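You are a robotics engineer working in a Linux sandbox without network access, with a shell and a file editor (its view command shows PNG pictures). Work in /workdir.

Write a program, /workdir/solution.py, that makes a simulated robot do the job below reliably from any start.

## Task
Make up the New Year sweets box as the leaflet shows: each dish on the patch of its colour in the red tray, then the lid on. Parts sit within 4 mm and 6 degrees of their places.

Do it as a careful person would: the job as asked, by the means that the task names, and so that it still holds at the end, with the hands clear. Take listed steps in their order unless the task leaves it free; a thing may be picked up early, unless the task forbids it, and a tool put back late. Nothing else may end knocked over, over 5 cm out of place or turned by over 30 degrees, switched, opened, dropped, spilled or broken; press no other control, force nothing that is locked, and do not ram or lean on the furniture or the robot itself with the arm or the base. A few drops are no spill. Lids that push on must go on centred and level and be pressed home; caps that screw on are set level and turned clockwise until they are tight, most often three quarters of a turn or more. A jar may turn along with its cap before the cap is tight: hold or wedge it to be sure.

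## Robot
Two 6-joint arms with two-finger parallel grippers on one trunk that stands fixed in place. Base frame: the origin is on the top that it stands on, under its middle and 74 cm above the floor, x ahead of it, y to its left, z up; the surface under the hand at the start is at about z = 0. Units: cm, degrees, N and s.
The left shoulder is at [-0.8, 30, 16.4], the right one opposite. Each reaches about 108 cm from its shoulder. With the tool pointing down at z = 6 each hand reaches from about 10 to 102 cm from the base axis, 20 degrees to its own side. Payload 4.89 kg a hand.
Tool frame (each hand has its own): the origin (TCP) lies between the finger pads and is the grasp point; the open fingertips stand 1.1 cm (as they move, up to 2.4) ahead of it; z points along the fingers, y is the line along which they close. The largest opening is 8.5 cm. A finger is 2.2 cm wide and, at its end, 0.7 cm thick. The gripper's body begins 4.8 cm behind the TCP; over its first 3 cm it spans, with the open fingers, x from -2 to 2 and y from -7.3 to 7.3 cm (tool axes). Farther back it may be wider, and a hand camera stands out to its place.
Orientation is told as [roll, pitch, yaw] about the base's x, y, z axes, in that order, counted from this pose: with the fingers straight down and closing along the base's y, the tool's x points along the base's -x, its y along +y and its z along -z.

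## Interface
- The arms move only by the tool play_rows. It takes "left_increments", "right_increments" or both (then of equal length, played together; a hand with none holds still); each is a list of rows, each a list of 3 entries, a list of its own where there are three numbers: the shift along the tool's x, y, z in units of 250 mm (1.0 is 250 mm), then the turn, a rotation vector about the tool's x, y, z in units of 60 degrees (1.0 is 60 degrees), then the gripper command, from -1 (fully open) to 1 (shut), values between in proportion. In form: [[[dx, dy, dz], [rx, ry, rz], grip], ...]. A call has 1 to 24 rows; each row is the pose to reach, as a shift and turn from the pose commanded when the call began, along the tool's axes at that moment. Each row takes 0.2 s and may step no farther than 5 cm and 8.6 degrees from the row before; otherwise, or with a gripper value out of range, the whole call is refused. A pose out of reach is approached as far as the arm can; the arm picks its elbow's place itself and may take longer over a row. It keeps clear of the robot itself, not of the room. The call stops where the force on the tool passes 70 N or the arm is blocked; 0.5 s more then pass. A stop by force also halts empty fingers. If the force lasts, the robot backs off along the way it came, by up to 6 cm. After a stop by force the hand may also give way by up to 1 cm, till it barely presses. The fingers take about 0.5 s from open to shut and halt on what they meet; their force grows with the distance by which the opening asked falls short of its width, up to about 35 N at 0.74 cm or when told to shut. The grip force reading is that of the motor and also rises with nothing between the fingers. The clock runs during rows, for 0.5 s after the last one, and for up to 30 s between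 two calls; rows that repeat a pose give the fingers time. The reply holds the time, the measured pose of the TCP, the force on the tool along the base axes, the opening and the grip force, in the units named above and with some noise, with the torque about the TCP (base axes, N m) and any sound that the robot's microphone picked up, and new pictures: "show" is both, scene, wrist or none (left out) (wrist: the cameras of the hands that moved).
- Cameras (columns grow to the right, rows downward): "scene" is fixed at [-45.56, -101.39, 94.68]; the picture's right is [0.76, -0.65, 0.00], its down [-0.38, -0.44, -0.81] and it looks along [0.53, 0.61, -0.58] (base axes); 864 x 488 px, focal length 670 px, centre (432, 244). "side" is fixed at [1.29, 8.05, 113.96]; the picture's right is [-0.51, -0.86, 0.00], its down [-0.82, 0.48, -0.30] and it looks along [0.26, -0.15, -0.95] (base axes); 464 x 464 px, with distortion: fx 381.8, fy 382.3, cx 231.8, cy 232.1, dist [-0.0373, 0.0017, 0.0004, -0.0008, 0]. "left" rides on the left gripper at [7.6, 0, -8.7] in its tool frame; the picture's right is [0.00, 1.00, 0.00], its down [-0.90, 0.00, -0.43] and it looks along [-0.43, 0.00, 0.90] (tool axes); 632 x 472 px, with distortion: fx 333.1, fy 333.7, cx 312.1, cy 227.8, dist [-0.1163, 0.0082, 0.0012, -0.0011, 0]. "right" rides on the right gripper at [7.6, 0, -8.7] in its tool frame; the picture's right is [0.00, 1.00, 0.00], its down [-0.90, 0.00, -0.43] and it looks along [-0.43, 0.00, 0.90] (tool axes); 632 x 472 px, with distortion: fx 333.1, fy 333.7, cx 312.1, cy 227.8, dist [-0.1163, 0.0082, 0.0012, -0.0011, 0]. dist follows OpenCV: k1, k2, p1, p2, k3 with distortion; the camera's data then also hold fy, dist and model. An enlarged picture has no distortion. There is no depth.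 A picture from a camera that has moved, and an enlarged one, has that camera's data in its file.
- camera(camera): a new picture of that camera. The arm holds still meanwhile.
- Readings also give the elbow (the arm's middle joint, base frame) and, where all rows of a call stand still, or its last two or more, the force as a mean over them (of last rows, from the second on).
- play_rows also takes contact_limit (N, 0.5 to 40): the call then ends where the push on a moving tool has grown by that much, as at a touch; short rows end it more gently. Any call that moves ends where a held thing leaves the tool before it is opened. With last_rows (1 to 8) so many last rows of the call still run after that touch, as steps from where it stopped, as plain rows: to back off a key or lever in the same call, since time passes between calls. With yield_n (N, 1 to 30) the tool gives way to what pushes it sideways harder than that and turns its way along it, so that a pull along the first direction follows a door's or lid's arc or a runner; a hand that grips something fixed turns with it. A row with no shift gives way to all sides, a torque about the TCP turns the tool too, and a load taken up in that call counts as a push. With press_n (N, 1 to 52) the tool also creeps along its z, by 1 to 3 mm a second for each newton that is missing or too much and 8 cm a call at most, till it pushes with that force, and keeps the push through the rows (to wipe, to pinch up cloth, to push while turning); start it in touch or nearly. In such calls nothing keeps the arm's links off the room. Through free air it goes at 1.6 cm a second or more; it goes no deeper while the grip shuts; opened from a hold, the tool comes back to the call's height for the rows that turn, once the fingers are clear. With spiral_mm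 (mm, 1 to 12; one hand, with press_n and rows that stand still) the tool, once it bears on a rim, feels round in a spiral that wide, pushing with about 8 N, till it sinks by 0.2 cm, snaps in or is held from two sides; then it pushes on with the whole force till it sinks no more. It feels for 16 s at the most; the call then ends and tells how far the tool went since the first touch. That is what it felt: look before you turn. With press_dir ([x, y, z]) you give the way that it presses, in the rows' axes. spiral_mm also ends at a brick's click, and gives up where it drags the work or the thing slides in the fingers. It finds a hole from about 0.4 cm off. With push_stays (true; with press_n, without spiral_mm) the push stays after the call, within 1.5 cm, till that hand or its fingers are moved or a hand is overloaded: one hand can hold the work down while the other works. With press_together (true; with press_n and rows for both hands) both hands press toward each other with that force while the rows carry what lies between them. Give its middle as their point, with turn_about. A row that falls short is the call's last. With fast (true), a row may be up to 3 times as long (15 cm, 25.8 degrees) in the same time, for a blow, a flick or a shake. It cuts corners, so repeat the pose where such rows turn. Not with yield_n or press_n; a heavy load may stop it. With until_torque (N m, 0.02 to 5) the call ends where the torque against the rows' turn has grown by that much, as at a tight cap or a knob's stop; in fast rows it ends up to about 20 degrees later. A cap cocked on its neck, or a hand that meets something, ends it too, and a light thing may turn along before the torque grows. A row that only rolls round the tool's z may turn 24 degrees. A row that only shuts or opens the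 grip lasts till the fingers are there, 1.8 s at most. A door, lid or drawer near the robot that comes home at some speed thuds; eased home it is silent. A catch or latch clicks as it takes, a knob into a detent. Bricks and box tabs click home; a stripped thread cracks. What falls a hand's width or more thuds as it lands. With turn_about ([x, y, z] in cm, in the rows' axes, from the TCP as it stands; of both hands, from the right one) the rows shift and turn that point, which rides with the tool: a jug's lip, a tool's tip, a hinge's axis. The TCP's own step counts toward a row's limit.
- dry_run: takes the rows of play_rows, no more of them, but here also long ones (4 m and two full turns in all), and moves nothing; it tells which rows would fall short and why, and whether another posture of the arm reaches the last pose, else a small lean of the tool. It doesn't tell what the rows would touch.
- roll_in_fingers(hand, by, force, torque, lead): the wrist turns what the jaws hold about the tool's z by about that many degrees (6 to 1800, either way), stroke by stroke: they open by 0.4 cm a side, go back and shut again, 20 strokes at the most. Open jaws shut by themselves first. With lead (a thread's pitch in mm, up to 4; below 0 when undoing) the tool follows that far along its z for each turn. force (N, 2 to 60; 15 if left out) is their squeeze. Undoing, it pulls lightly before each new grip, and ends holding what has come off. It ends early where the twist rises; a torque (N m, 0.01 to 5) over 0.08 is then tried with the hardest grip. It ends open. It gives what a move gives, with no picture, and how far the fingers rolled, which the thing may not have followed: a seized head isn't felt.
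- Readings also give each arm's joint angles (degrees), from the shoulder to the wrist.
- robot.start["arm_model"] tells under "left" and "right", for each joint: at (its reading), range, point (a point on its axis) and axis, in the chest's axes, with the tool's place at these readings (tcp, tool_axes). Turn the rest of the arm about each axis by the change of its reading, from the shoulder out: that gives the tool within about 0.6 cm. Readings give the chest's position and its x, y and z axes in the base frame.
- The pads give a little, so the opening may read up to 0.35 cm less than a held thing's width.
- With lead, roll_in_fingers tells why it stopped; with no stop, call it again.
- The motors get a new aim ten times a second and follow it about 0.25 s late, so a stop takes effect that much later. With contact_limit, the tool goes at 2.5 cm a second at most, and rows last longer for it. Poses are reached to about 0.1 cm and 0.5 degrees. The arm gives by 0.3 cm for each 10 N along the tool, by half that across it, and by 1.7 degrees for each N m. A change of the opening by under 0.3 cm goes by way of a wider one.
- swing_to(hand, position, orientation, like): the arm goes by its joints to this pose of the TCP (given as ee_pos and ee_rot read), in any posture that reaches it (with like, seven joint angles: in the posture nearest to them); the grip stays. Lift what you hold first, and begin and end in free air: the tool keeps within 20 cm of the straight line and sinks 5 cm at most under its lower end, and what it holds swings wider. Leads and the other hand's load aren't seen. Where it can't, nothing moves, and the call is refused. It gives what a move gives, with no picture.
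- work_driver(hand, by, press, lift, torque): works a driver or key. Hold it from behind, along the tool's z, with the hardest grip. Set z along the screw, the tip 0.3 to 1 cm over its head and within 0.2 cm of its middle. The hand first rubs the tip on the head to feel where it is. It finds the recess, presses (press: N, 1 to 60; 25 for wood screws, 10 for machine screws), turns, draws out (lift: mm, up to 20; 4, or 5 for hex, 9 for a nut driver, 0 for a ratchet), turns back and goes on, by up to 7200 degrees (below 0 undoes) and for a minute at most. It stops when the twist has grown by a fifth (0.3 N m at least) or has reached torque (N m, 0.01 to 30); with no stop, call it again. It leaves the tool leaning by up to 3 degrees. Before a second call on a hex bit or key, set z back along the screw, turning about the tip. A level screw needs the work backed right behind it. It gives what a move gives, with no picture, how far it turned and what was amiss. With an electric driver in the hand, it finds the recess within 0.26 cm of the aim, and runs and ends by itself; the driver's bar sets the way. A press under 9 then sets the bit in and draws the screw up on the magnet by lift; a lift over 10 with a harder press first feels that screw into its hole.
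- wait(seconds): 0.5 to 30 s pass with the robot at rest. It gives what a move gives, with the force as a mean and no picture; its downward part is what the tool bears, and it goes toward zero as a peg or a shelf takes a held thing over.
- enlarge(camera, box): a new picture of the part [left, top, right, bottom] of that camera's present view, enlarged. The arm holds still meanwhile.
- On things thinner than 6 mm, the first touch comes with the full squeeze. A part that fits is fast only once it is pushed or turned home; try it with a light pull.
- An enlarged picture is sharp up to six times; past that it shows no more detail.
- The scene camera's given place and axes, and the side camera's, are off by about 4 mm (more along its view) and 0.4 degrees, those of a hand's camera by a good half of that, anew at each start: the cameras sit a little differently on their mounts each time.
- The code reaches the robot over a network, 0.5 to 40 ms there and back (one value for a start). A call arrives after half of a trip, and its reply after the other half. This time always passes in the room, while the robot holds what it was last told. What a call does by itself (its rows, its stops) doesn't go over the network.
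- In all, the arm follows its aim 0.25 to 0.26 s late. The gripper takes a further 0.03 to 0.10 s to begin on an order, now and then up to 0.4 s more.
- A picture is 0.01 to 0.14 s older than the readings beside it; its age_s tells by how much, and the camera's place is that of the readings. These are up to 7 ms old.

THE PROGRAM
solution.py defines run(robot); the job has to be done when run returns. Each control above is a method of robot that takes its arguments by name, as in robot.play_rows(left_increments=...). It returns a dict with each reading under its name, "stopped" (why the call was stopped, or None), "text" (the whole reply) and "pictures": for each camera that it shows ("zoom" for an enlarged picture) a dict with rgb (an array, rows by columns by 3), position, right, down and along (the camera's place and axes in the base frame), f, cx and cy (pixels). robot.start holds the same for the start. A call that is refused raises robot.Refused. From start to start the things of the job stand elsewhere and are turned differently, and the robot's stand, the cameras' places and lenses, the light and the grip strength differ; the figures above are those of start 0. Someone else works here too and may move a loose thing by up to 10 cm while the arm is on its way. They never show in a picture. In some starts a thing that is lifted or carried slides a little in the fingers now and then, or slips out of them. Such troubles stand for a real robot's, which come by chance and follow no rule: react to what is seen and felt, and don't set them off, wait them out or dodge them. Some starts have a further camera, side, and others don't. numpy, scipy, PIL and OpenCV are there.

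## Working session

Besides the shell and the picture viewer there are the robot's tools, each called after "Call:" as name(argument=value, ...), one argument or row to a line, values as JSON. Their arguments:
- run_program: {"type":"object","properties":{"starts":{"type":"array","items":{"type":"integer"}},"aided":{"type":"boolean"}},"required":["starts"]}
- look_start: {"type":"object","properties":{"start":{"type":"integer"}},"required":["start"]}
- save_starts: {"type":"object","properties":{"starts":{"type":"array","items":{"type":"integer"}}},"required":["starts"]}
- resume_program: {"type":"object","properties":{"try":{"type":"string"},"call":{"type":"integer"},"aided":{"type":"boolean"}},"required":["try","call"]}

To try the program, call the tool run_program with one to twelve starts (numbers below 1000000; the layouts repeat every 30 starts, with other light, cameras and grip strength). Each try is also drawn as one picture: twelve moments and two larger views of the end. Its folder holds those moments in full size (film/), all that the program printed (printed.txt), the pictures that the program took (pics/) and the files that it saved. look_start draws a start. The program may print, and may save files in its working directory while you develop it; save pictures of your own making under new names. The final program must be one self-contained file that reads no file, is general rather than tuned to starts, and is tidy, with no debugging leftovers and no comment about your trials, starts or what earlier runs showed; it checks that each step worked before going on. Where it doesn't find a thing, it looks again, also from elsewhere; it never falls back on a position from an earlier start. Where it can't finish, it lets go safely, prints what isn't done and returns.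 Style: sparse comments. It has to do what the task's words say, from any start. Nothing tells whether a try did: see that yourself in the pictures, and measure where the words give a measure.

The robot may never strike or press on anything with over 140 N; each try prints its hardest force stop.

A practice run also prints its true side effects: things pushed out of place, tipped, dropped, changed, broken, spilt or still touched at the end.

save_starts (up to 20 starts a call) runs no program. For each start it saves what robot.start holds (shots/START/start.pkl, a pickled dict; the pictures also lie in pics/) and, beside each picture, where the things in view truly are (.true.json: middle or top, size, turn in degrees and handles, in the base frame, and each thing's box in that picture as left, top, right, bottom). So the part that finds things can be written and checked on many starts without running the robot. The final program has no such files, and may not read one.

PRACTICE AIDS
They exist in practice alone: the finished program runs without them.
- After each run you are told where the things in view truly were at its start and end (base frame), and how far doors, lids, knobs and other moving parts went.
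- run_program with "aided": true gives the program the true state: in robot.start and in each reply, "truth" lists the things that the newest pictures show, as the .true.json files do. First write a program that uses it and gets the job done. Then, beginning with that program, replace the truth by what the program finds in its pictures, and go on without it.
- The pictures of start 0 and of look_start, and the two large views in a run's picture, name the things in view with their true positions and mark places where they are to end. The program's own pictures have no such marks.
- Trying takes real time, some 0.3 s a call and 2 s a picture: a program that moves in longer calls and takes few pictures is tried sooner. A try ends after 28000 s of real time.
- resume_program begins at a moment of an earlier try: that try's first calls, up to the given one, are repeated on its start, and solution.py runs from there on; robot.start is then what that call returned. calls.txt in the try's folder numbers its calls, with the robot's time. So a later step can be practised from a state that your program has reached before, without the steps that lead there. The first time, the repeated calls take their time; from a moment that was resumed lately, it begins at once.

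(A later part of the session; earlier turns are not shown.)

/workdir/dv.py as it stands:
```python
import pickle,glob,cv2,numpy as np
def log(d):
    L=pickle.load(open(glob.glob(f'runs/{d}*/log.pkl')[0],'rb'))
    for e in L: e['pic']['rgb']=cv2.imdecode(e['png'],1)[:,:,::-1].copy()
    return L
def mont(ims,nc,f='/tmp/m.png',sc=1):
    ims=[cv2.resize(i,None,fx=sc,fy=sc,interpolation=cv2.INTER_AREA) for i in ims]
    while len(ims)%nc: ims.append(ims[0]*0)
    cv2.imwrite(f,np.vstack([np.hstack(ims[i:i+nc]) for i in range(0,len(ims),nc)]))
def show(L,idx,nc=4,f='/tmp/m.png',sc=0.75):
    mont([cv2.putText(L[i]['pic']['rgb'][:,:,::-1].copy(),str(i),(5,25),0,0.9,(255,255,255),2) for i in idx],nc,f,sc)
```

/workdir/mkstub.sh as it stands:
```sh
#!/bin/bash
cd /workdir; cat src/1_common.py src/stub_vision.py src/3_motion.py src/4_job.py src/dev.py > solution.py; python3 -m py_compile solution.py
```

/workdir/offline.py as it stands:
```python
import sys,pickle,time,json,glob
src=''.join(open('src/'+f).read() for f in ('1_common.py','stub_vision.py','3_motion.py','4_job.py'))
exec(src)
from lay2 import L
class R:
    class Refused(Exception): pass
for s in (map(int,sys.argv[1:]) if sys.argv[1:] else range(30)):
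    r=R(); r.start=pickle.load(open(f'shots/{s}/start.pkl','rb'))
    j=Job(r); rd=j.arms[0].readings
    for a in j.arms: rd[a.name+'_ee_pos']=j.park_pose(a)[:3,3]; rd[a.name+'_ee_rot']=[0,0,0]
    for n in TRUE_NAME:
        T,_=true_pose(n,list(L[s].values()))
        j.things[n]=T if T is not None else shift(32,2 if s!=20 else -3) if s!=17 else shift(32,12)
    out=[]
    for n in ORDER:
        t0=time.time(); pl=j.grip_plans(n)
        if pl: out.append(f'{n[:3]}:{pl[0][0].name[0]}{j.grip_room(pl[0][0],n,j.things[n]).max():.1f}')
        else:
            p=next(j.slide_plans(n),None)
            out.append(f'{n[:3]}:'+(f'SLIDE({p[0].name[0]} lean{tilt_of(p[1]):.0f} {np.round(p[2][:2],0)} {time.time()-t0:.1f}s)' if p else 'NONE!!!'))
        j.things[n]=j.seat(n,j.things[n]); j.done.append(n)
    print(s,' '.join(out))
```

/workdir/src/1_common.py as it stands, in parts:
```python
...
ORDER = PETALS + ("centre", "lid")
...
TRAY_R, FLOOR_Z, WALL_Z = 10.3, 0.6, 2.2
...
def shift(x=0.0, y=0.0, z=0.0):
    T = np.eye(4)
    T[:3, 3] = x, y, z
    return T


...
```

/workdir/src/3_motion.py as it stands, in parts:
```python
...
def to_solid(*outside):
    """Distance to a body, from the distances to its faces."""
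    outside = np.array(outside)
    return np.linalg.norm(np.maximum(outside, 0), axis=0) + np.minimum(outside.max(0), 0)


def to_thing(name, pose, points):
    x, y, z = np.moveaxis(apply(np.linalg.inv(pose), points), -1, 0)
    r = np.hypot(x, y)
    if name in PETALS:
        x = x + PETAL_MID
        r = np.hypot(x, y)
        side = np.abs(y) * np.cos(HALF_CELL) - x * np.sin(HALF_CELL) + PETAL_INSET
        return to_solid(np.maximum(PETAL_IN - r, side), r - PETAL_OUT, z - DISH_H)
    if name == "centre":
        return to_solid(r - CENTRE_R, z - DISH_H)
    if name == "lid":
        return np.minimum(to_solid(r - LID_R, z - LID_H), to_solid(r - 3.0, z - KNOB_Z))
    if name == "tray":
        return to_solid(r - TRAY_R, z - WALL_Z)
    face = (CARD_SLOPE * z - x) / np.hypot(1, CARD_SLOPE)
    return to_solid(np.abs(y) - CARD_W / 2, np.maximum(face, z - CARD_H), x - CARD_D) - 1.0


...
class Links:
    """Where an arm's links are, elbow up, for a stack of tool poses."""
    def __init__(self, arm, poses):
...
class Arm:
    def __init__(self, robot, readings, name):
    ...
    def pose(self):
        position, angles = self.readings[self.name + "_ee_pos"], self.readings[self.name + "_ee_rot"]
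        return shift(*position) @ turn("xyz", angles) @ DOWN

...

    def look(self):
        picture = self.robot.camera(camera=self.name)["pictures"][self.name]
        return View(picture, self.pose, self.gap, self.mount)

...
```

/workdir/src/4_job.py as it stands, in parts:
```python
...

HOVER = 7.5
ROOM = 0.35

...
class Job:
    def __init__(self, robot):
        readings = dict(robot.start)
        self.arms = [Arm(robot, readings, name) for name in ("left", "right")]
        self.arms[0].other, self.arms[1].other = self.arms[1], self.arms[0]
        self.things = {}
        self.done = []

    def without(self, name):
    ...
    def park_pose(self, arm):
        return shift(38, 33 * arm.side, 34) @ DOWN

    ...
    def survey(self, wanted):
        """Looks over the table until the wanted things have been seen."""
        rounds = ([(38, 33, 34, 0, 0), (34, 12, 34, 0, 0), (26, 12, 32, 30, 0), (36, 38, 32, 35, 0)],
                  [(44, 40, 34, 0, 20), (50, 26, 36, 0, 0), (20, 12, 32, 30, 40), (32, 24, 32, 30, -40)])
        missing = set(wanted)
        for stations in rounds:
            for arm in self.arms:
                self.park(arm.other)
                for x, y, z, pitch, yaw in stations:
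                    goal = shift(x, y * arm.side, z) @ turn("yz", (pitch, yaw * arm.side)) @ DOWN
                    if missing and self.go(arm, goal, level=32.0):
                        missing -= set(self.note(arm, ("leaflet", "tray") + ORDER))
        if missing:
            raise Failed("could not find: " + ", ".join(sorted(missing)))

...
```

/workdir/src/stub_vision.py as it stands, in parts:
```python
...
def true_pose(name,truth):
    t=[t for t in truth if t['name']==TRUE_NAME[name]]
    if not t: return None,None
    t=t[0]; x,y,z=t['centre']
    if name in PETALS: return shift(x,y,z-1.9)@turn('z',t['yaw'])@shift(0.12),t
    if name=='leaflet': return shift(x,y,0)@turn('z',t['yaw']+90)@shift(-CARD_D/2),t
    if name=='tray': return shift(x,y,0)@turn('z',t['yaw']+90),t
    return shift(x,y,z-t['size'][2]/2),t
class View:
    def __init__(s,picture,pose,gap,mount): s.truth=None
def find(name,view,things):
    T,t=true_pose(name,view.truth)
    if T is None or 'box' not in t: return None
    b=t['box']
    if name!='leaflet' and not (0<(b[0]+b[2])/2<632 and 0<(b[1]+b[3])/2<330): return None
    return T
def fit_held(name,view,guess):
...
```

View /tmp/m.png

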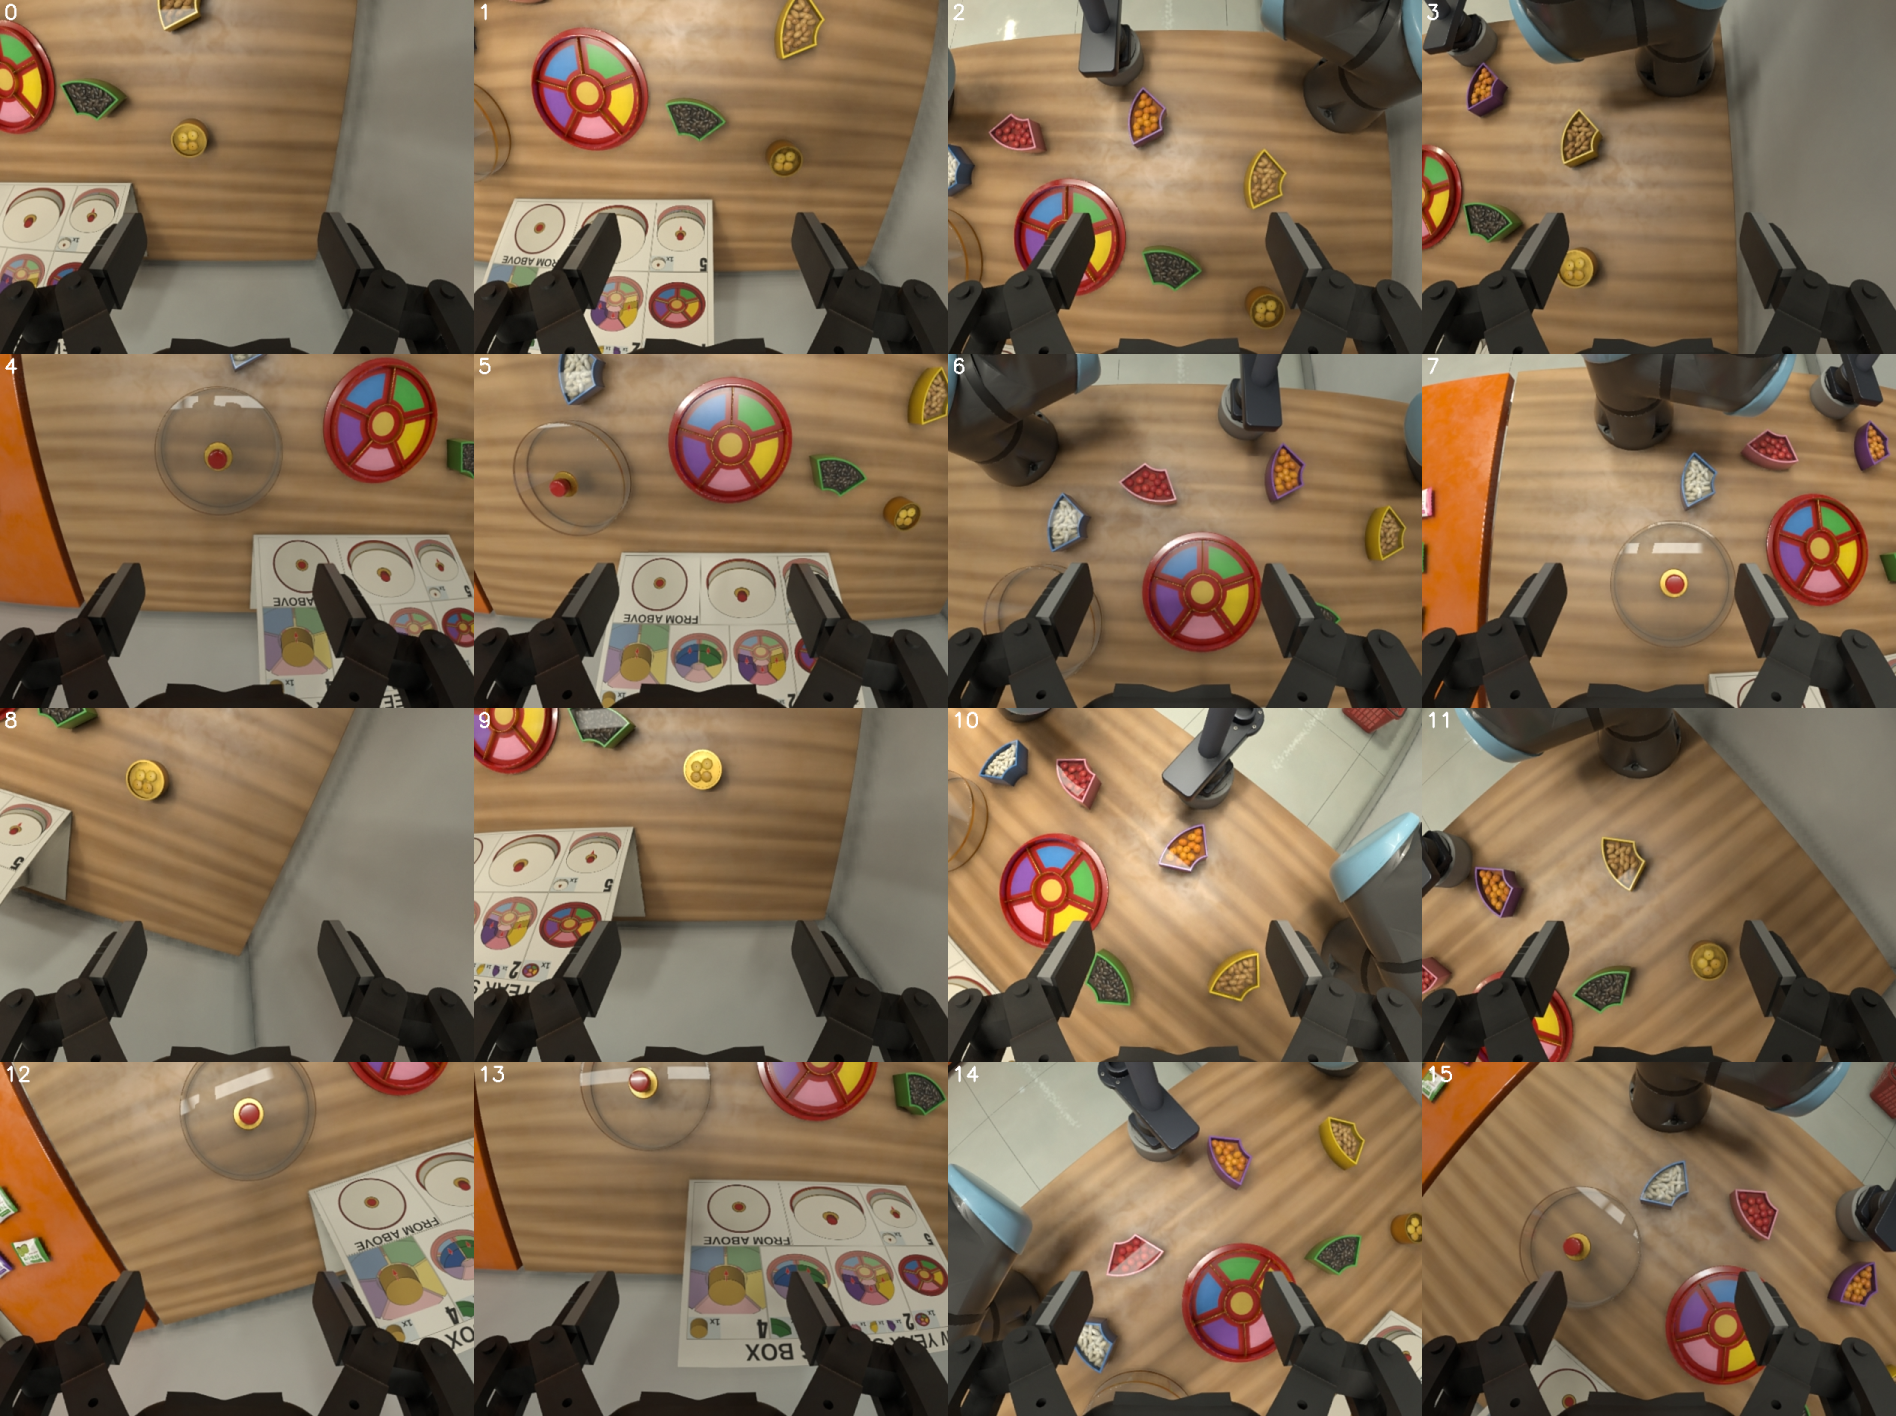

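```bash
cd /workdir && tail -8 runs/011_start8/calls.txt | cut -c1-400; ls runs/011_start8/film
```

```text
27 23.0 s camera
28 23.1 s dry_run
29 25.6 s play_rows
30 25.7 s camera
31 25.8 s dry_run
32 27.9 s play_rows
33 27.9 s dry_run
34 30.3 s play_rows
00_0s.png
01_0s.png
02_6s.png
03_6s.png
04_13s.png
05_13s.png
06_19s.png
07_19s.png
08_26s.png
09_26s.png
10_30s.png
11_30s.png
```

View /workdir/runs/011_start8/film.png

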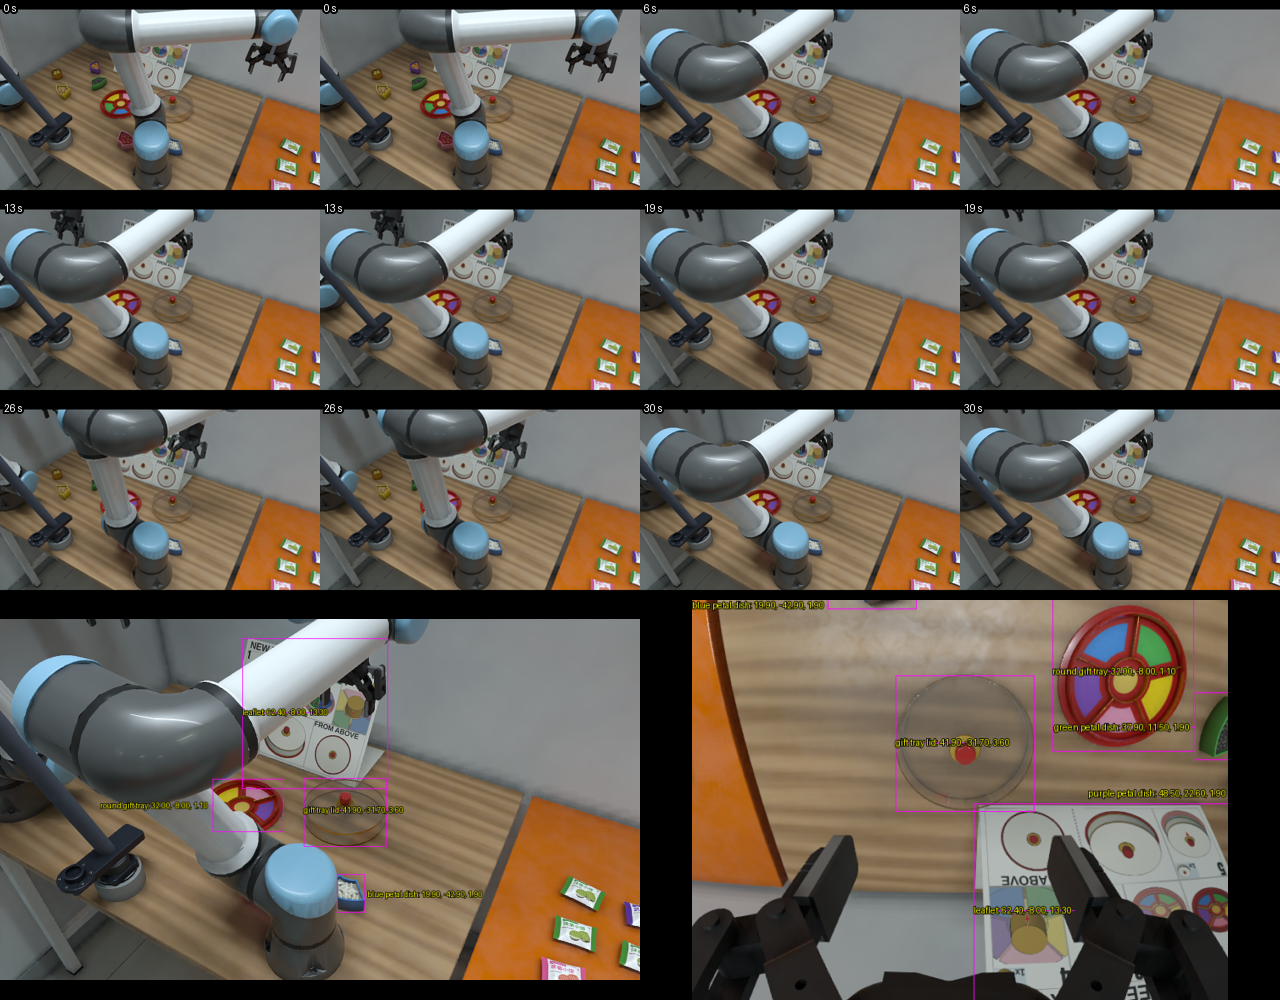

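```bash
cd /workdir && python3 - <<'EOF'
from dv import *
L=log('011_start8')
ims=[L[i]['pic']['rgb'][:,:,::-1] for i in (0,2,3)]
for f in ('000_side','000_left','000_scene'): ims.append(cv2.resize(cv2.imread(f'runs/011_start8/pics/{f}.png'),(632,472)))
mont(ims,3)
EOF
```

```text
(no output)
```

View /tmp/m.png

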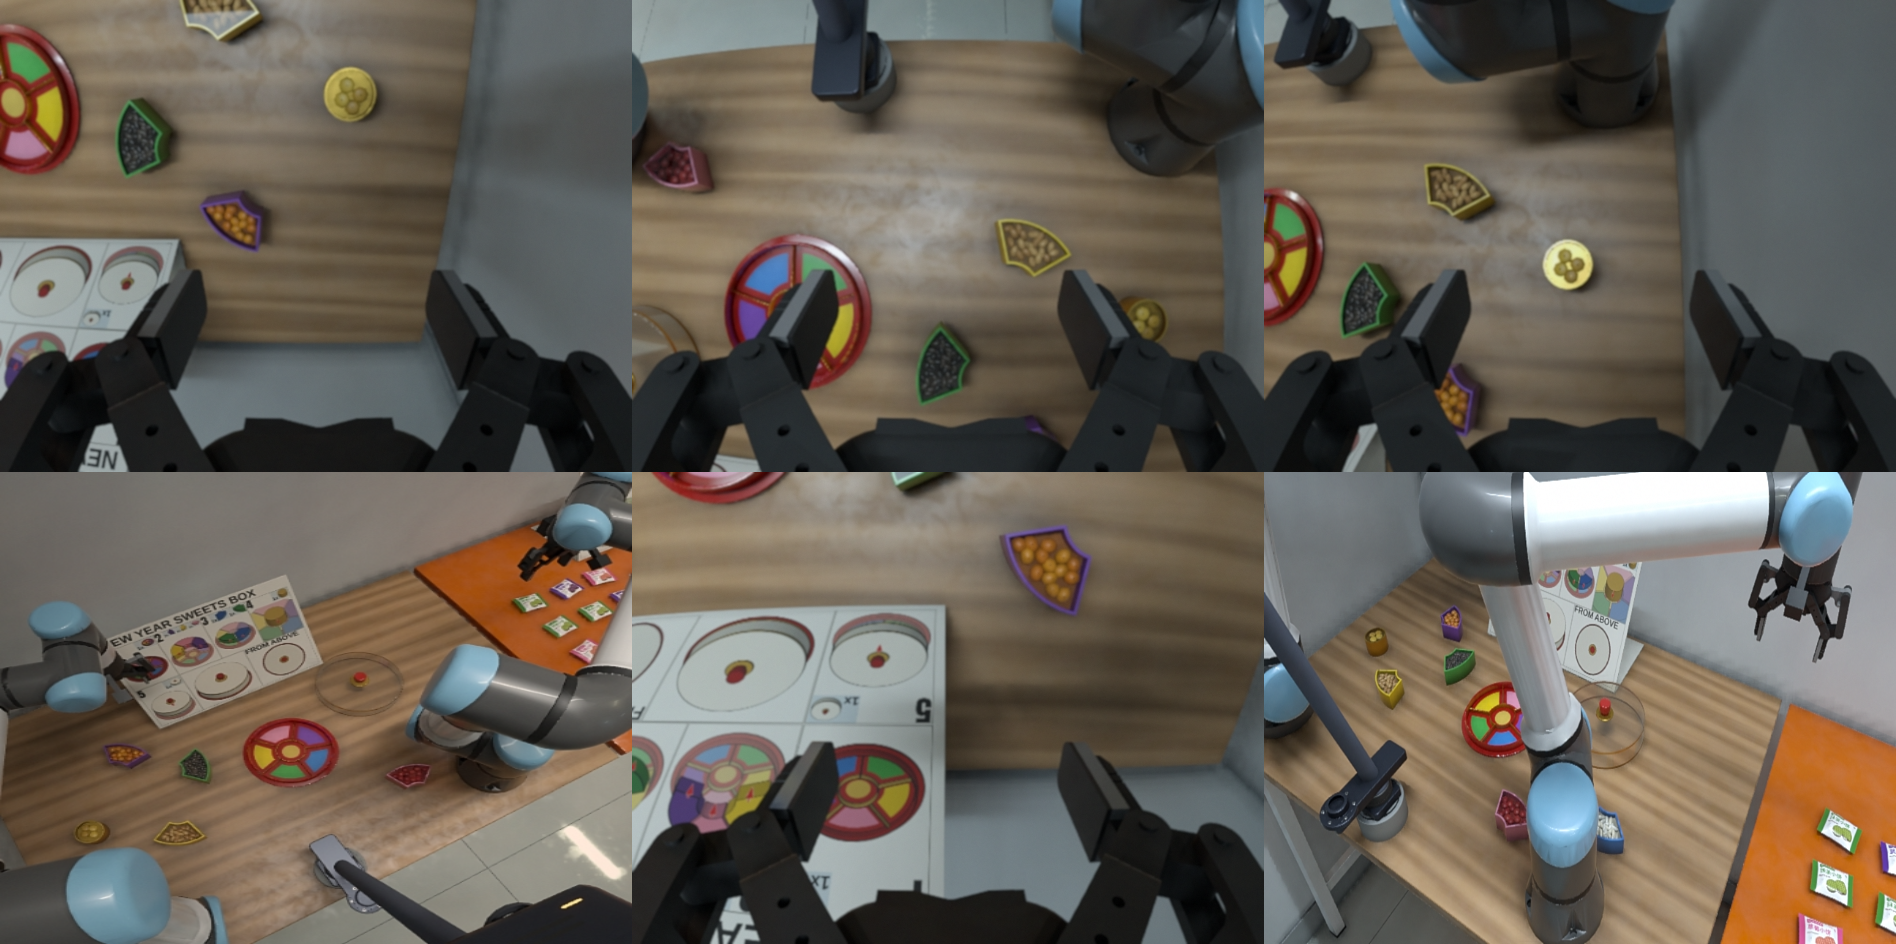

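```bash
cd /workdir && python3 - <<'EOF'
p='src/3_motion.py'
s=open(p).read()
s=s.replace('''    if name == "tray":
        return to_solid(r - TRAY_R, z - WALL_Z)
''','''    if name == "tray":
        return to_solid(r - TRAY_R, z - WALL_Z)
    if name == "corner":
        return np.minimum(-x, -y) + 1.5
''')
open(p,'w').write(s)
p='src/4_job.py'
s=open(p).read()
s=s.replace('''        self.things = {}
        self.done = []
''','''        self.things = {"corner": shift(*np.max([arm.extent() for arm in self.arms], axis=0))}
        self.done = []
''')
s=s.replace("shift(38, 33 * arm.side, 34)","shift(38, 31 * arm.side, 34)")
s=s.replace('''        rounds = ([(38, 33, 34, 0, 0), (34, 12, 34, 0, 0), (26, 12, 32, 30, 0), (36, 38, 32, 35, 0)],
                  [(44, 40, 34, 0, 20), (50, 26, 36, 0, 0), (20, 12, 32, 30, 40), (32, 24, 32, 30, -40)])
''','''        rounds = ([(38, 31, 34, 0, 0), (34, 12, 34, 0, 0), (26, 12, 32, 30, 0), (36, 33, 32, 35, 0)],
                  [(44, 40, 34, 0, 20), (50, 26, 36, 0, 0), (20, 12, 32, 30, 40), (32, 24, 32, 30, -40)])
''')
s=s.replace('''("leaflet", "tray") + ORDER''','''FIXTURES + ORDER''')
s=s.replace('''HOVER = 7.5
''','''FIXTURES = ("corner", "leaflet", "tray")
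HOVER = 7.5
''')
open(p,'w').write(s)
p='src/3_motion.py'
s=open(p).read()
s=s.replace('''    def look(self):''','''    def extent(self):
        """How far ahead and to the left the room is known to be free, as the arm is there."""
        joints = np.vstack([Links(self, self.pose[None]).balls[0], self.shoulder + [0, 3, 0]])
        return joints[:, :2].max(0) + 5.2

    def look(self):''')
open(p,'w').write(s)
p='src/stub_vision.py'
s=open(p).read()
s=s.replace('''    def __init__(s,picture,pose,gap,mount): s.truth=None''','''    def __init__(s,picture,pose,gap,mount): s.truth=None; s.c=picture
    def proj(s,P):
        c=s.c; d=P-c['position']; z=d@c['along']
        return (c['cx']+c['f']*d@c['right']/z,c['cy']+c['f']*d@c['down']/z) if z>0 else (-1,-1)''')
s=s.replace('''    T,t=true_pose(name,view.truth)
    if T is None or 'box' not in t: return None
    b=t['box']
    if name!='leaflet' and not (0<(b[0]+b[2])/2<632 and 0<(b[1]+b[3])/2<330): return None
''','''    if name=='corner':
        T,t=true_pose('tray',view.truth); return None if T is None else shift(74,T[1,3]+60)
    T,t=true_pose(name,view.truth)
    if T is None: return None
    u,v=view.proj(np.array(t['centre'])+[0,0,1.9])
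    if name!='leaflet' and not (30<u<600 and 25<v<(380 if 200<u<430 else 280)): return None
''')
open(p,'w').write(s)
p='offline.py'
s=open(p).read()
s=s.replace("    out=[]","    j.things['corner']=shift(74,j.things['tray'][1,3]+60); out=[]")
open(p,'w').write(s)
EOF
./mkstub.sh; python3 offline.py | grep -c NONE;  python3 offline.py 0 8 10 17 26 6
```

```text
0
0 pur:r0.7 yel:SLIDE(l lean15 [8. 0.] 5.2s) pin:r1.1 blu:SLIDE(r lean25 [ 3. 10.] 2.6s) gre:l5.9 cen:l5.4 lid:r6.2
8 pur:l3.4 yel:SLIDE(l lean15 [6. 2.] 5.0s) pin:SLIDE(r lean15 [ 3. 10.] 2.6s) blu:SLIDE(r lean35 [ 6. 21.] 2.1s) gre:l5.1 cen:l1.3 lid:r9.4
10 pur:SLIDE(l lean45 [14. -4.] 2.7s) yel:l5.2 pin:r2.7 blu:SLIDE(r lean0 [4. 0.] 2.2s) gre:l1.1 cen:l3.9 lid:r9.1
17 pur:l4.0 yel:SLIDE(l lean15 [8. 0.] 2.2s) pin:r3.9 blu:SLIDE(r lean15 [3. 5.] 3.0s) gre:l4.3 cen:SLIDE(l lean15 [ 4. -1.] 4.1s) lid:r5.6
26 pur:l0.4 yel:SLIDE(l lean35 [14. -8.] 2.9s) pin:r4.4 blu:SLIDE(r lean25 [8. 8.] 3.4s) gre:l3.3 cen:l7.8 lid:r7.8
6 pur:SLIDE(l lean25 [ -4. -15.] 2.9s) yel:SLIDE(l lean15 [12. -3.] 2.0s) pin:SLIDE(l lean25 [3. 3.] 1.7s) blu:SLIDE(r lean0 [3. 3.] 3.3s) gre:l4.9 cen:l7.2 lid:r5.6
```

Call:
run_program(
  starts=[0,8],
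  aided=true,
)

```text
start 0: the program ran to its end; ended at 247 s after 176 calls; force stops 0; side effects: none; picture: runs/012_start0/film.png
truly, at the start (base frame, cm): pink petal dish middle [13.9, -16.7, 1.9], turned -17.0 degrees; yellow petal dish middle [22.3, 25.6, 1.9], turned -102.0 degrees; green petal dish middle [36.3, 9.9, 1.9], turned 163.0 degrees; blue petal dish middle [20.6, -30.6, 1.9], turned -98.0 degrees; purple petal dish middle [11.8, 6.2, 1.9], turned -99.0 degrees; round centre dish middle [43.2, 25.6, 1.9], turned 164.0 degrees; gift tray lid middle [37.4, -35.1, 3.6], turned 0.0 degrees; leaflet middle [62.4, -8.0, 13.3], turned -90.0 degrees; round gift tray middle [32.0, -8.0, 1.1], turned -90.0 degrees; matcha biscuit pack middle [45.4, -85.7, 1.1], turned -99.0 degrees
truly, at the end (base frame, cm): pink petal dish middle [13.9, -16.7, 1.9], turned -17.0 degrees; yellow petal dish middle [21.8, 23.1, 1.9], turned -102.0 degrees; green petal dish middle [36.3, 9.9, 1.9], turned 163.0 degrees; blue petal dish middle [20.6, -30.6, 1.9], turned -98.0 degrees; purple petal dish middle [33.9, -13.6, 2.5], turned -72.0 degrees; round centre dish middle [43.2, 25.6, 1.9], turned 164.0 degrees; gift tray lid middle [37.4, -35.1, 3.6], turned 0.0 degrees; round gift tray middle [32.0, -8.0, 1.1], turned -90.0 degrees; leaflet middle [62.4, -8.0, 13.3], turned -90.0 degrees
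3.59 21.32  6.17] ['contact_limit'] F [-0.2, 0.3, 0.3] gap 0.01 stopped in row 5 (right hand): the force on the tool changed by as much as was asked; the commanded pose now l []
    play right to [22.59 23.05  6.17] at [22.59 22.96  6.19] ['press_n', 'press_dir'] F [0.4, -1.9, 4.7] gap 0.01  []
  [32] t=183 look right g/slide/note [22.4 23.  14.5] gap 0.01
pick ['yellow'] t=183
slide ['yellow'] t=183
  [33] t=191 look right slide/confirm/note [22.8 22.8 13.7] gap 0.01
    play right to [22.61 22.79  5.47] at [22.66 22.81  6.16] ['contact_limit'] F [0.1, 1.0, 0.2] gap 0.01 stopped in row 5 (right hand): the force on the tool changed by as much as was asked; the commanded pose now l []
    play right to [22.14 24.74  6.16] at [22.1  24.77  6.18] ['press_n', 'press_dir'] F [-0.1, -1.4, 2.8] gap 0.01  []
  [34] t=198 look right g/slide/note [22.1 24.6 14.4] gap 0.01
pick ['yellow'] t=198
slide ['yellow'] t=198
  [35] t=206 look right slide/confirm/note [22.2 24.8 13.7] gap 0.01
    play right to [22.11 24.69  5.47] at [22.08 24.71  6.19] ['contact_limit'] F [-0.4, -0.3, 0.3] gap 0.01 stopped in row 5 (right hand): the force on the tool changed by as much as was asked; the commanded pose now l []
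    play right to [22.08 22.71  6.19] at [22.13 22.83  6.19] ['press_n', 'press_dir'] F [0.0, 2.3, 4.7] gap 0.01  []
  [36] t=213 look right g/slide/note [22.  22.6 14.5] gap 0.01
pick ['yellow'] t=213
slide ['yellow'] t=213
  [37] t=220 look right slide/confirm/note [22.2 22.7 13.7] gap 0.01
    play right to [22.21 22.69  5.47] at [22.16 22.71  6.17] ['contact_limit'] F [1.0, 1.0, 0.4] gap 0.01 stopped in row 5 (right hand): the force on the tool changed by as much as was asked; the commanded pose now l []
    play right to [22.16 24.71  6.17] at [22.13 24.68  6.16] ['press_n', 'press_dir'] F [0.5, -0.5, 2.6] gap 0.01  []
  [38] t=227 look right g/slide/note [22.1 24.7 14.6] gap 0.01
pick ['yellow'] t=227
slide ['yellow'] t=227
  [39] t=234 look right slide/confirm/note [22.3 24.6 13.7] gap 0.01
    play right to [22.21 24.49  5.47] at [22.16 24.47  6.19] ['contact_limit'] F [0.3, -0.2, 0.1] gap 0.01 stopped in row 5 (right hand): the force on the tool changed by as much as was asked; the commanded pose now l []
    play right to [21.64 22.54  6.19] at [21.68 22.55  6.17] ['press_n', 'press_dir'] F [1.0, -0.8, 5.2] gap 0.01  []
  [40] t=241 look right g/slide/note [21.5 22.6 14.5] gap 0.01
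Not done: yellow, pink, blue, green, centre, lid
real 380 s cpu 80 s looks 41

start 8: the program ran to its end; ended at 339 s after 256 calls; force stops 0; side effects: none; picture: runs/012_start8/film.png
truly, at the start (base frame, cm): pink petal dish middle [12.5, -25.1, 1.9], turned -16.0 degrees; yellow petal dish middle [23.5, 22.1, 1.9], turned 155.0 degrees; green petal dish middle [37.9, 11.5, 1.9], turned -104.0 degrees; blue petal dish middle [19.9, -42.9, 1.9], turned -172.0 degrees; purple petal dish middle [48.5, 22.6, 1.9], turned -44.0 degrees; round centre dish middle [32.7, 36.9, 1.9], turned -136.0 degrees; gift tray lid middle [41.9, -31.7, 3.6], turned -88.0 degrees; leaflet middle [62.4, -8.0, 13.3], turned -90.0 degrees; matcha biscuit pack middle [34.2, -85.9, 1.1], turned -84.0 degrees; round gift tray middle [32.0, -8.0, 1.1], turned -90.0 degrees; matcha biscuit pack middle [45.3, -85.8, 1.1], turned -99.0 degrees; strawberry biscuit pack middle [23.6, -85.6, 1.1], turned -79.0 degrees
truly, at the end (base frame, cm): pink petal dish middle [37.9, -8.0, 2.5], turned 0.0 degrees; yellow petal dish middle [33.8, -2.4, 2.5], turned 72.0 degrees; green petal dish middle [37.9, 11.5, 1.9], turned -104.0 degrees; blue petal dish middle [23.8, -20.8, 1.9], turned -172.0 degrees; purple petal dish middle [33.8, -13.6, 2.5], turned -72.0 degrees; round centre dish middle [32.7, 36.9, 1.9], turned -136.0 degrees; gift tray lid middle [41.9, -31.7, 3.6], turned -88.0 degrees; round gift tray middle [32.0, -8.0, 1.1], turned -90.0 degrees; leaflet middle [62.4, -8.0, 13.3], turned -90.0 degrees
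9] ['contact_limit'] F [0.1, -0.3, -0.8] gap 0.0 stopped in row 5 (left hand): the force on the tool changed by as much as was asked; the commanded pose now li []
    play left to [ 23.48 -21.05   6.19] at [ 23.5  -21.07   6.19] ['press_n', 'press_dir'] F [-0.1, -1.4, 1.5] gap 0.0  []
  [48] t=282 look left g/slide/note [ 23.5 -21.   14.5] gap 0.0
pick ['blue'] t=282
slide ['blue'] t=282
  [49] t=287 look left slide/confirm/note [ 23.4 -20.8  13.7] gap 0.0
    play left to [ 23.38 -20.86   5.47] at [ 23.35 -20.83   6.2 ] ['contact_limit'] F [0.9, 0.0, 0.6] gap 0.0 stopped in row 5 (left hand): the force on the tool changed by as much as was asked; the commanded pose now li []
    play left to [ 23.87 -22.76   6.2 ] at [ 23.88 -22.81   6.19] ['press_n', 'press_dir'] F [-0.7, 0.7, 3.2] gap 0.0  []
  [50] t=294 look left g/slide/note [ 23.9 -22.8  14.6] gap 0.0
pick ['blue'] t=294
slide ['blue'] t=294
  [51] t=300 look left slide/confirm/note [ 23.9 -22.9  13.6] gap 0.0
    play left to [ 23.88 -22.86   5.47] at [ 23.94 -22.91   6.19] ['contact_limit'] F [0.1, -0.1, -0.7] gap 0.0 stopped in row 5 (left hand): the force on the tool changed by as much as was asked; the commanded pose now li []
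    play left to [ 23.42 -20.98   6.19] at [ 23.46 -21.     6.18] ['press_n', 'press_dir'] F [0.2, -1.7, 5.3] gap 0.0  []
  [52] t=308 look left g/slide/note [ 23.4 -21.   14.5] gap 0.0
pick ['blue'] t=308
slide ['blue'] t=308
  [53] t=313 look left slide/confirm/note [ 23.5 -21.   13.6] gap 0.0
    play left to [ 23.48 -20.96   5.47] at [ 23.49 -21.     6.18] ['contact_limit'] F [-0.1, 0.1, 0.6] gap 0.0 stopped in row 5 (left hand): the force on the tool changed by as much as was asked; the commanded pose now li []
    play left to [ 24.01 -22.93   6.18] at [ 23.94 -22.89   6.18] ['press_n', 'press_dir'] F [0.3, 0.2, 2.4] gap 0.0  []
  [54] t=320 look left g/slide/note [ 24.  -22.8  14.5] gap 0.0
pick ['blue'] t=320
slide ['blue'] t=320
  [55] t=325 look left slide/confirm/note [ 23.9 -22.8  13.6] gap 0.0
    play left to [ 23.88 -22.76   5.47] at [ 23.88 -22.82   6.18] ['contact_limit'] F [0.1, -0.5, 0.3] gap 0.0 stopped in row 5 (left hand): the force on the tool changed by as much as was asked; the commanded pose now li []
    play left to [ 23.36 -20.89   6.18] at [ 23.33 -20.89   6.18] ['press_n', 'press_dir'] F [0.5, 0.3, 5.1] gap 0.0  []
  [56] t=332 look left g/slide/note [ 23.3 -20.8  14.5] gap 0.0
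Not done: blue, green, centre, lid
real 493 s cpu 64 s looks 57
```

```bash
cd /workdir && cut -c1-190 runs/012_start0/printed.txt | head -70; cut -c1-190 runs/012_start8/printed.txt | head -100
```

```text
survey [('corner', 'leaflet', 'tray', 'purple', 'yellow', 'pink', 'blue', 'green', 'centre', 'lid')] t=2
  [0] t=8 look left g/survey/note [37.8 30.9 34. ] gap 8.51
  [1] t=10 look left g/survey/note [34.1 12.  33.9] gap 8.51
  [2] t=12 look left g/survey/note [26.1 12.  32. ] gap 8.51
  [3] t=14 look left g/survey/note [35.9 33.1 31.8] gap 8.51
  [4] t=18 look right g/survey/note [ 38.  -31.   33.8] gap 8.51
  [5] t=20 look right g/survey/note [ 34.  -11.9  34.1] gap 8.51
  [6] t=22 look right g/survey/note [ 26.1 -12.   32. ] gap 8.51
fit_part ['purple'] t=24
pick ['purple'] t=24
calibrate ['right'] t=24
  [7] t=27 look right pick/g/calibrate [32.3 -8.  26.7] gap 8.51
  [8] t=30 look right pick/g/calibrate [33.1 -5.2 12.7] gap 8.51
  [9] t=34 look right pick/g/calibrate [35.3 -7.9 12.8] gap 8.51
  [10] t=38 look right pick/g/calibrate [ 33.1 -10.9  12.9] gap 8.51
  [11] t=43 look right pick/confirm/note [11.8  6.  11.5] gap 7.21
  [12] t=44 look right pick/confirm/note [11.9  6.   5.9] gap 7.21
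  [13] t=50 look right g/pick/feel_and_see [11.9  6.1  5.1] gap 5.61
   held purple [ 0.03 -0.04  0.05] 0
place ['right', 'purple'] t=50
  [14] t=53 look right g/place/feel_and_see [ 33.9 -13.8   9.3] gap 5.61
   held purple [ 0.03  0.04 -0.07] 0
  [15] t=56 look right g/place/feel_and_see [ 33.7 -13.7   6.4] gap 5.61
   held purple [-0.05 -0.04  0.04] 0
    play right to [ 33.84 -13.72   4.05] at [ 33.91 -13.7    4.43] ['contact_limit'] F [0.5, 0.8, 1.1] gap 5.61 stopped in row 8 (right hand): the force on the tool changed by as much as was
  [16] t=62 look right g/place/note [ 33.8 -13.7  12.1] gap 6.39
fit_part ['yellow'] t=62
pick ['yellow'] t=62
slide ['yellow'] t=62
  [17] t=74 look right slide/confirm/note [22.3 25.1 13.7] gap 0.01
    play right to [22.21 25.19  5.47] at [22.21 25.31  6.17] ['contact_limit'] F [0.9, 0.5, 0.7] gap 0.01 stopped in row 5 (right hand): the force on the tool changed by as much as was asked
    play right to [22.21 23.31  6.17] at [22.17 23.27  6.17] ['press_n', 'press_dir'] F [-0.1, 0.5, 2.6] gap 0.01  []
  [18] t=81 look right g/slide/note [22.3 23.1 14.4] gap 0.01
pick ['yellow'] t=81
slide ['yellow'] t=81
  [19] t=89 look right slide/confirm/note [22.  23.4 13.8] gap 0.01
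    play right to [22.11 23.29  5.47] at [22.13 23.32  6.18] ['contact_limit'] F [0.0, 0.2, 1.2] gap 0.01 stopped in row 5 (right hand): the force on the tool changed by as much as was asked
    play right to [22.13 25.32  6.18] at [22.06 25.28  6.19] ['press_n', 'press_dir'] F [-0.3, -0.8, 4.9] gap 0.01  []
  [20] t=96 look right g/slide/note [22.  25.3 14.6] gap 0.01
pick ['yellow'] t=96
slide ['yellow'] t=96
  [21] t=105 look right slide/confirm/note [22.2 25.2 13.6] gap 0.01
    play right to [22.11 25.19  5.47] at [22.11 25.19  6.2 ] ['contact_limit'] F [0.1, 0.1, 0.6] gap 0.01 stopped in row 5 (right hand): the force on the tool changed by as much as was asked
    play right to [22.11 23.19  6.2 ] at [22.12 23.26  6.18] ['press_n', 'press_dir'] F [-1.1, 1.4, 5.6] gap 0.01  []
  [22] t=112 look right g/slide/note [22.2 23.2 14.6] gap 0.01
pick ['yellow'] t=112
slide ['yellow'] t=112
  [23] t=118 look right slide/confirm/note [22.  23.4 13.6] gap 0.01
    play right to [22.01 23.29  5.47] at [21.88 23.3   6.19] ['contact_limit'] F [0.6, 0.8, 0.9] gap 0.01 stopped in row 5 (right hand): the force on the tool changed by as much as was asked
    play right to [21.88 25.3   6.19] at [22.01 25.19  6.19] ['press_n', 'press_dir'] F [0.4, -0.9, 1.8] gap 0.01  []
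  [24] t=125 look right g/slide/note [22.  25.2 14.6] gap 0.01
pick ['yellow'] t=125
slide ['yellow'] t=125
  [25] t=133 look right slide/confirm/note [22.1 25.1 13.6] gap 0.01
    play right to [22.21 25.09  5.47] at [22.15 25.13  6.19] ['contact_limit'] F [0.3, -0.4, 0.5] gap 0.01 stopped in row 5 (right hand): the force on the tool changed by as much as was aske
    play right to [22.15 23.13  6.19] at [22.19 23.19  6.19] ['press_n', 'press_dir'] F [-0.2, 2.2, 4.5] gap 0.01  []
  [26] t=140 look right g/slide/note [22.1 23.2 14.6] gap 0.01
pick ['yellow'] t=140
slide ['yellow'] t=140
  [27] t=149 look right slide/confirm/note [22.2 23.1 13.6] gap 0.01
    play right to [22.21 23.09  5.47] at [22.26 23.14  6.18] ['contact_limit'] F [0.4, 0.4, 0.1] gap 0.01 stopped in row 5 (right hand): the force on the tool changed by as much as was asked
    play right to [21.74 21.21  6.18] at [21.76 21.28  6.2 ] ['press_n', 'press_dir'] F [0.6, 0.4, 5.4] gap 0.01  []
  [28] t=156 look right g/slide/note [21.7 21.1 14.6] gap 0.01
pick ['yellow'] t=156
slide ['yellow'] t=156
  [29] t=162 look right slide/confirm/note [21.8 21.3 13.7] gap 0.01
    play right to [21.71 21.29  5.47] at [21.69 21.4   6.17] ['contact_limit'] F [1.0, -0.4, 1.4] gap 0.01 stopped in row 5 (right hand): the force on the tool changed by as much as was aske
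    play right to [23.69 21.4   6.17] at [23.69 21.4   6.18] ['press_n', 'press_dir'] F [-1.2, 0.1, 5.4] gap 0.01  []
  [30] t=169 look right g/slide/note [23.8 21.5 14.5] gap 0.01
pick ['yellow'] t=169
survey [('corner', 'leaflet', 'tray', 'purple', 'yellow', 'pink', 'blue', 'green', 'centre', 'lid')] t=2
  [0] t=8 look left g/survey/note [38. 31. 34.] gap 8.53
  [1] t=10 look left g/survey/note [34. 12. 34.] gap 8.53
  [2] t=12 look left g/survey/note [26.  12.  32.2] gap 8.53
  [3] t=15 look left g/survey/note [36.  33.1 31.9] gap 8.53
  [4] t=18 look right g/survey/note [ 38.  -30.9  34. ] gap 8.53
  [5] t=20 look right g/survey/note [ 34. -12.  34.] gap 8.53
  [6] t=22 look right g/survey/note [ 26.  -12.   31.9] gap 8.53
fit_part ['purple'] t=25
pick ['purple'] t=25
calibrate ['left'] t=25
  [7] t=28 look left pick/g/calibrate [32.5 -8.  26.5] gap 8.53
  [8] t=32 look left pick/g/calibrate [ 33.1 -11.   12.8] gap 8.53
  [9] t=36 look left pick/g/calibrate [35.2 -8.  12.9] gap 8.53
  [10] t=40 look left pick/g/calibrate [33.  -5.  12.9] gap 8.53
  [11] t=45 look left pick/confirm/note [48.6 22.4 11.4] gap 7.23
  [12] t=46 look left pick/confirm/note [48.7 22.4  5.8] gap 7.23
  [13] t=51 look left g/pick/feel_and_see [48.6 22.5  5.1] gap 5.61
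   held purple [ 0.03  0.01 -0.01] 0
place ['left', 'purple'] t=51
  [14] t=56 look left g/place/feel_and_see [ 33.9 -13.7   9.1] gap 5.61
   held purple [-0.   -0.05  0.04] 0
  [15] t=59 look left g/place/feel_and_see [ 33.9 -13.7   6.5] gap 5.61
   held purple [-0.01  0.06 -0.03] 0
    play left to [ 33.85 -13.73   4.07] at [ 33.84 -13.7    4.47] ['contact_limit'] F [0.2, 0.5, -0.3] gap 5.61 stopped in row 8 (left hand): the force on the tool changed by as much as was 
  [16] t=67 look left g/place/note [ 33.8 -13.6  12. ] gap 6.38
fit_part ['yellow'] t=67
pick ['yellow'] t=67
slide ['yellow'] t=67
  [17] t=76 look left slide/confirm/note [24.7 22.4 13.6] gap 0.0
    play left to [22.77 22.28  5.65] at [22.86 22.23  6.39] ['contact_limit'] F [0.8, -0.8, -0.8] gap 0.0 stopped in row 5 (left hand): the force on the tool changed by as much as was asked;
    play left to [28.66 23.78  6.39] at [28.63 23.78  6.37] ['press_n', 'press_dir'] F [-0.5, -0.4, 3.9] gap 0.0  []
  [18] t=85 look left g/slide/note [30.6 23.7 14.6] gap 0.0
pick ['yellow'] t=85
  [19] t=90 look left pick/confirm/note [28.5 23.6 11.4] gap 7.18
  [20] t=92 look left pick/confirm/note [28.6 23.6  5.9] gap 7.18
  [21] t=97 look left g/pick/feel_and_see [28.5 23.6  5.1] gap 5.62
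   held yellow [-0.05 -0.06 -0.04] 0
place ['left', 'yellow'] t=97
  [22] t=103 look left g/place/feel_and_see [33.9 -2.2  9.5] gap 5.62
   held yellow [-0.02 -0.01  0.02] 0
  [23] t=106 look left g/place/feel_and_see [34.  -2.2  6.5] gap 5.62
   held yellow [ 0.04 -0.02  0.01] 0
    play left to [33.93 -2.24  4.08] at [33.91 -2.29  4.5 ] ['contact_limit'] F [-0.2, -0.7, -0.1] gap 5.62 stopped in row 7 (left hand): the force on the tool changed by as much as was aske
  [24] t=112 look left g/place/note [34.  -2.2 12. ] gap 6.39
fit_part ['pink'] t=112
pick ['pink'] t=112
slide ['pink'] t=112
  [25] t=124 look left slide/confirm/note [ 19.3 -21.5  10.5] gap 0.01
    play left to [ 14.   -24.56   5.41] at [ 13.96 -24.54   6.12] ['contact_limit'] F [1.4, -0.2, 1.9] gap 0.01 stopped in row 5 (left hand): the force on the tool changed by as much as was 
    play left to [ 17.07 -12.95   6.12] at [ 17.1  -13.05   6.11] ['press_n', 'press_dir'] F [0.2, -1.0, 4.4] gap 0.01  []
  [26] t=134 look left g/slide/note [ 22.4 -10.   11.4] gap 0.01
pick ['pink'] t=134
  [27] t=146 look left pick/confirm/note [ 15.9 -13.6  11.4] gap 7.23
  [28] t=147 look left pick/confirm/note [ 15.8 -13.5   5.9] gap 7.23
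  [29] t=153 look left g/pick/feel_and_see [ 16.  -13.5   5.1] gap 5.6
   held pink [-0.01 -0.12 -0.04] 0
place ['left', 'pink'] t=153
  [30] t=156 look left g/place/feel_and_see [38.  -8.   9.3] gap 5.6
   held pink [ 0.03  0.01 -0.  ] 0
  [31] t=160 look left g/place/feel_and_see [38.  -7.9  6.6] gap 5.6
   held pink [0.01 0.02 0.02] 0
    play left to [37.97 -7.91  4.09] at [37.98 -7.9   4.54] ['contact_limit'] F [0.6, 0.5, 0.4] gap 5.6 stopped in row 7 (left hand): the force on the tool changed by as much as was asked; t
  [32] t=167 look left g/place/note [37.9 -8.  12. ] gap 6.38
fit_part ['blue'] t=167
pick ['blue'] t=167
slide ['blue'] t=167
  [33] t=180 look left slide/confirm/note [ 23.2 -36.5  10.4] gap 0.0
    play left to [ 20.14 -41.87   5.41] at [ 20.16 -41.96   6.12] ['contact_limit'] F [-0.4, 0.1, 0.7] gap 0.0 stopped in row 5 (left hand): the force on the tool changed by as much as was a
    play left to [ 25.85 -20.71   6.12] at [ 25.86 -20.64   6.1 ] ['press_n', 'press_dir'] F [-0.5, -1.6, 4.6] gap 0.0  []
  [34] t=190 look left g/slide/note [ 28.9 -15.4  11.3] gap 0.0
pick ['blue'] t=190
slide ['blue'] t=190
  [35] t=200 look left slide/confirm/note [ 25.1 -21.6  13.7] gap 0.0
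    play left to [ 25.18 -21.66   5.47] at [ 25.21 -21.69   6.19] ['contact_limit'] F [-0.2, 0.7, 0.5] gap 0.0 stopped in row 5 (left hand): the force on the tool changed by as much as was a
    play left to [ 23.28 -21.17   6.19] at [ 23.31 -21.17   6.17] ['press_n', 'press_dir'] F [1.0, 0.3, 2.9] gap 0.0  []
  [36] t=207 look left g/slide/note [ 23.3 -21.   14.6] gap 0.0
pick ['blue'] t=207
slide ['blue'] t=207
  [37] t=212 look left slide/confirm/note [ 23.3 -21.2  13.6] gap 0.0
    play left to [ 23.38 -21.16   5.47] at [ 23.4  -21.22   6.21] ['contact_limit'] F [-0.4, 0.0, 0.4] gap 0.0 stopped in row 5 (left hand): the force on the tool changed by as much as was a
    play left to [ 23.92 -23.15   6.21] at [ 23.84 -23.19   6.19] ['press_n', 'press_dir'] F [0.3, 0.0, 2.6] gap 0.0  []
  [38] t=220 look left g/slide/note [ 23.8 -23.2  14.5] gap 0.0
pick ['blue'] t=220
slide ['blue'] t=220
  [39] t=225 look left slide/confirm/note [ 24.  -23.   13.6] gap 0.0
    play left to [ 23.88 -23.06   5.47] at [ 23.9  -23.11   6.19] ['contact_limit'] F [0.1, 0.2, 0.3] gap 0.0 stopped in row 5 (left hand): the force on the tool changed by as much as was as
    play left to [ 23.38 -21.18   6.19] at [ 23.43 -21.28   6.18] ['press_n', 'press_dir'] F [0.1, -1.6, 4.5] gap 0.0  []
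  [40] t=232 look left g/slide/note [ 23.3 -21.1  14.5] gap 0.0
pick ['blue'] t=232
slide ['blue'] t=232
  [41] t=238 look left slide/confirm/note [ 23.3 -21.2  13.6] gap 0.0
    play left to [ 23.38 -21.16   5.47] at [ 23.48 -21.2    6.17] ['contact_limit'] F [0.3, 0.6, 0.9] gap 0.0 stopped in row 5 (left hand): the force on the tool changed by as much as was as
    play left to [ 24.   -23.13   6.17] at [ 23.98 -23.05   6.17] ['press_n', 'press_dir'] F [-0.2, 1.0, 4.7] gap 0.0  []
  [42] t=245 look left g/slide/note [ 24.  -23.1  14.5] gap 0.0
pick ['blue'] t=245
slide ['blue'] t=245
  [43] t=251 look left slide/confirm/note [ 23.9 -22.9  13.6] gap 0.0
    play left to [ 23.88 -22.96   5.47] at [ 23.93 -23.01   6.18] ['contact_limit'] F [-0.2, -1.1, 0.3] gap 0.0 stopped in row 5 (left hand): the force on the tool changed by as much as was 
    play left to [ 23.41 -21.08   6.18] at [ 23.44 -21.05   6.18] ['press_n', 'press_dir'] F [-1.0, -0.3, 4.2] gap 0.0  []
```

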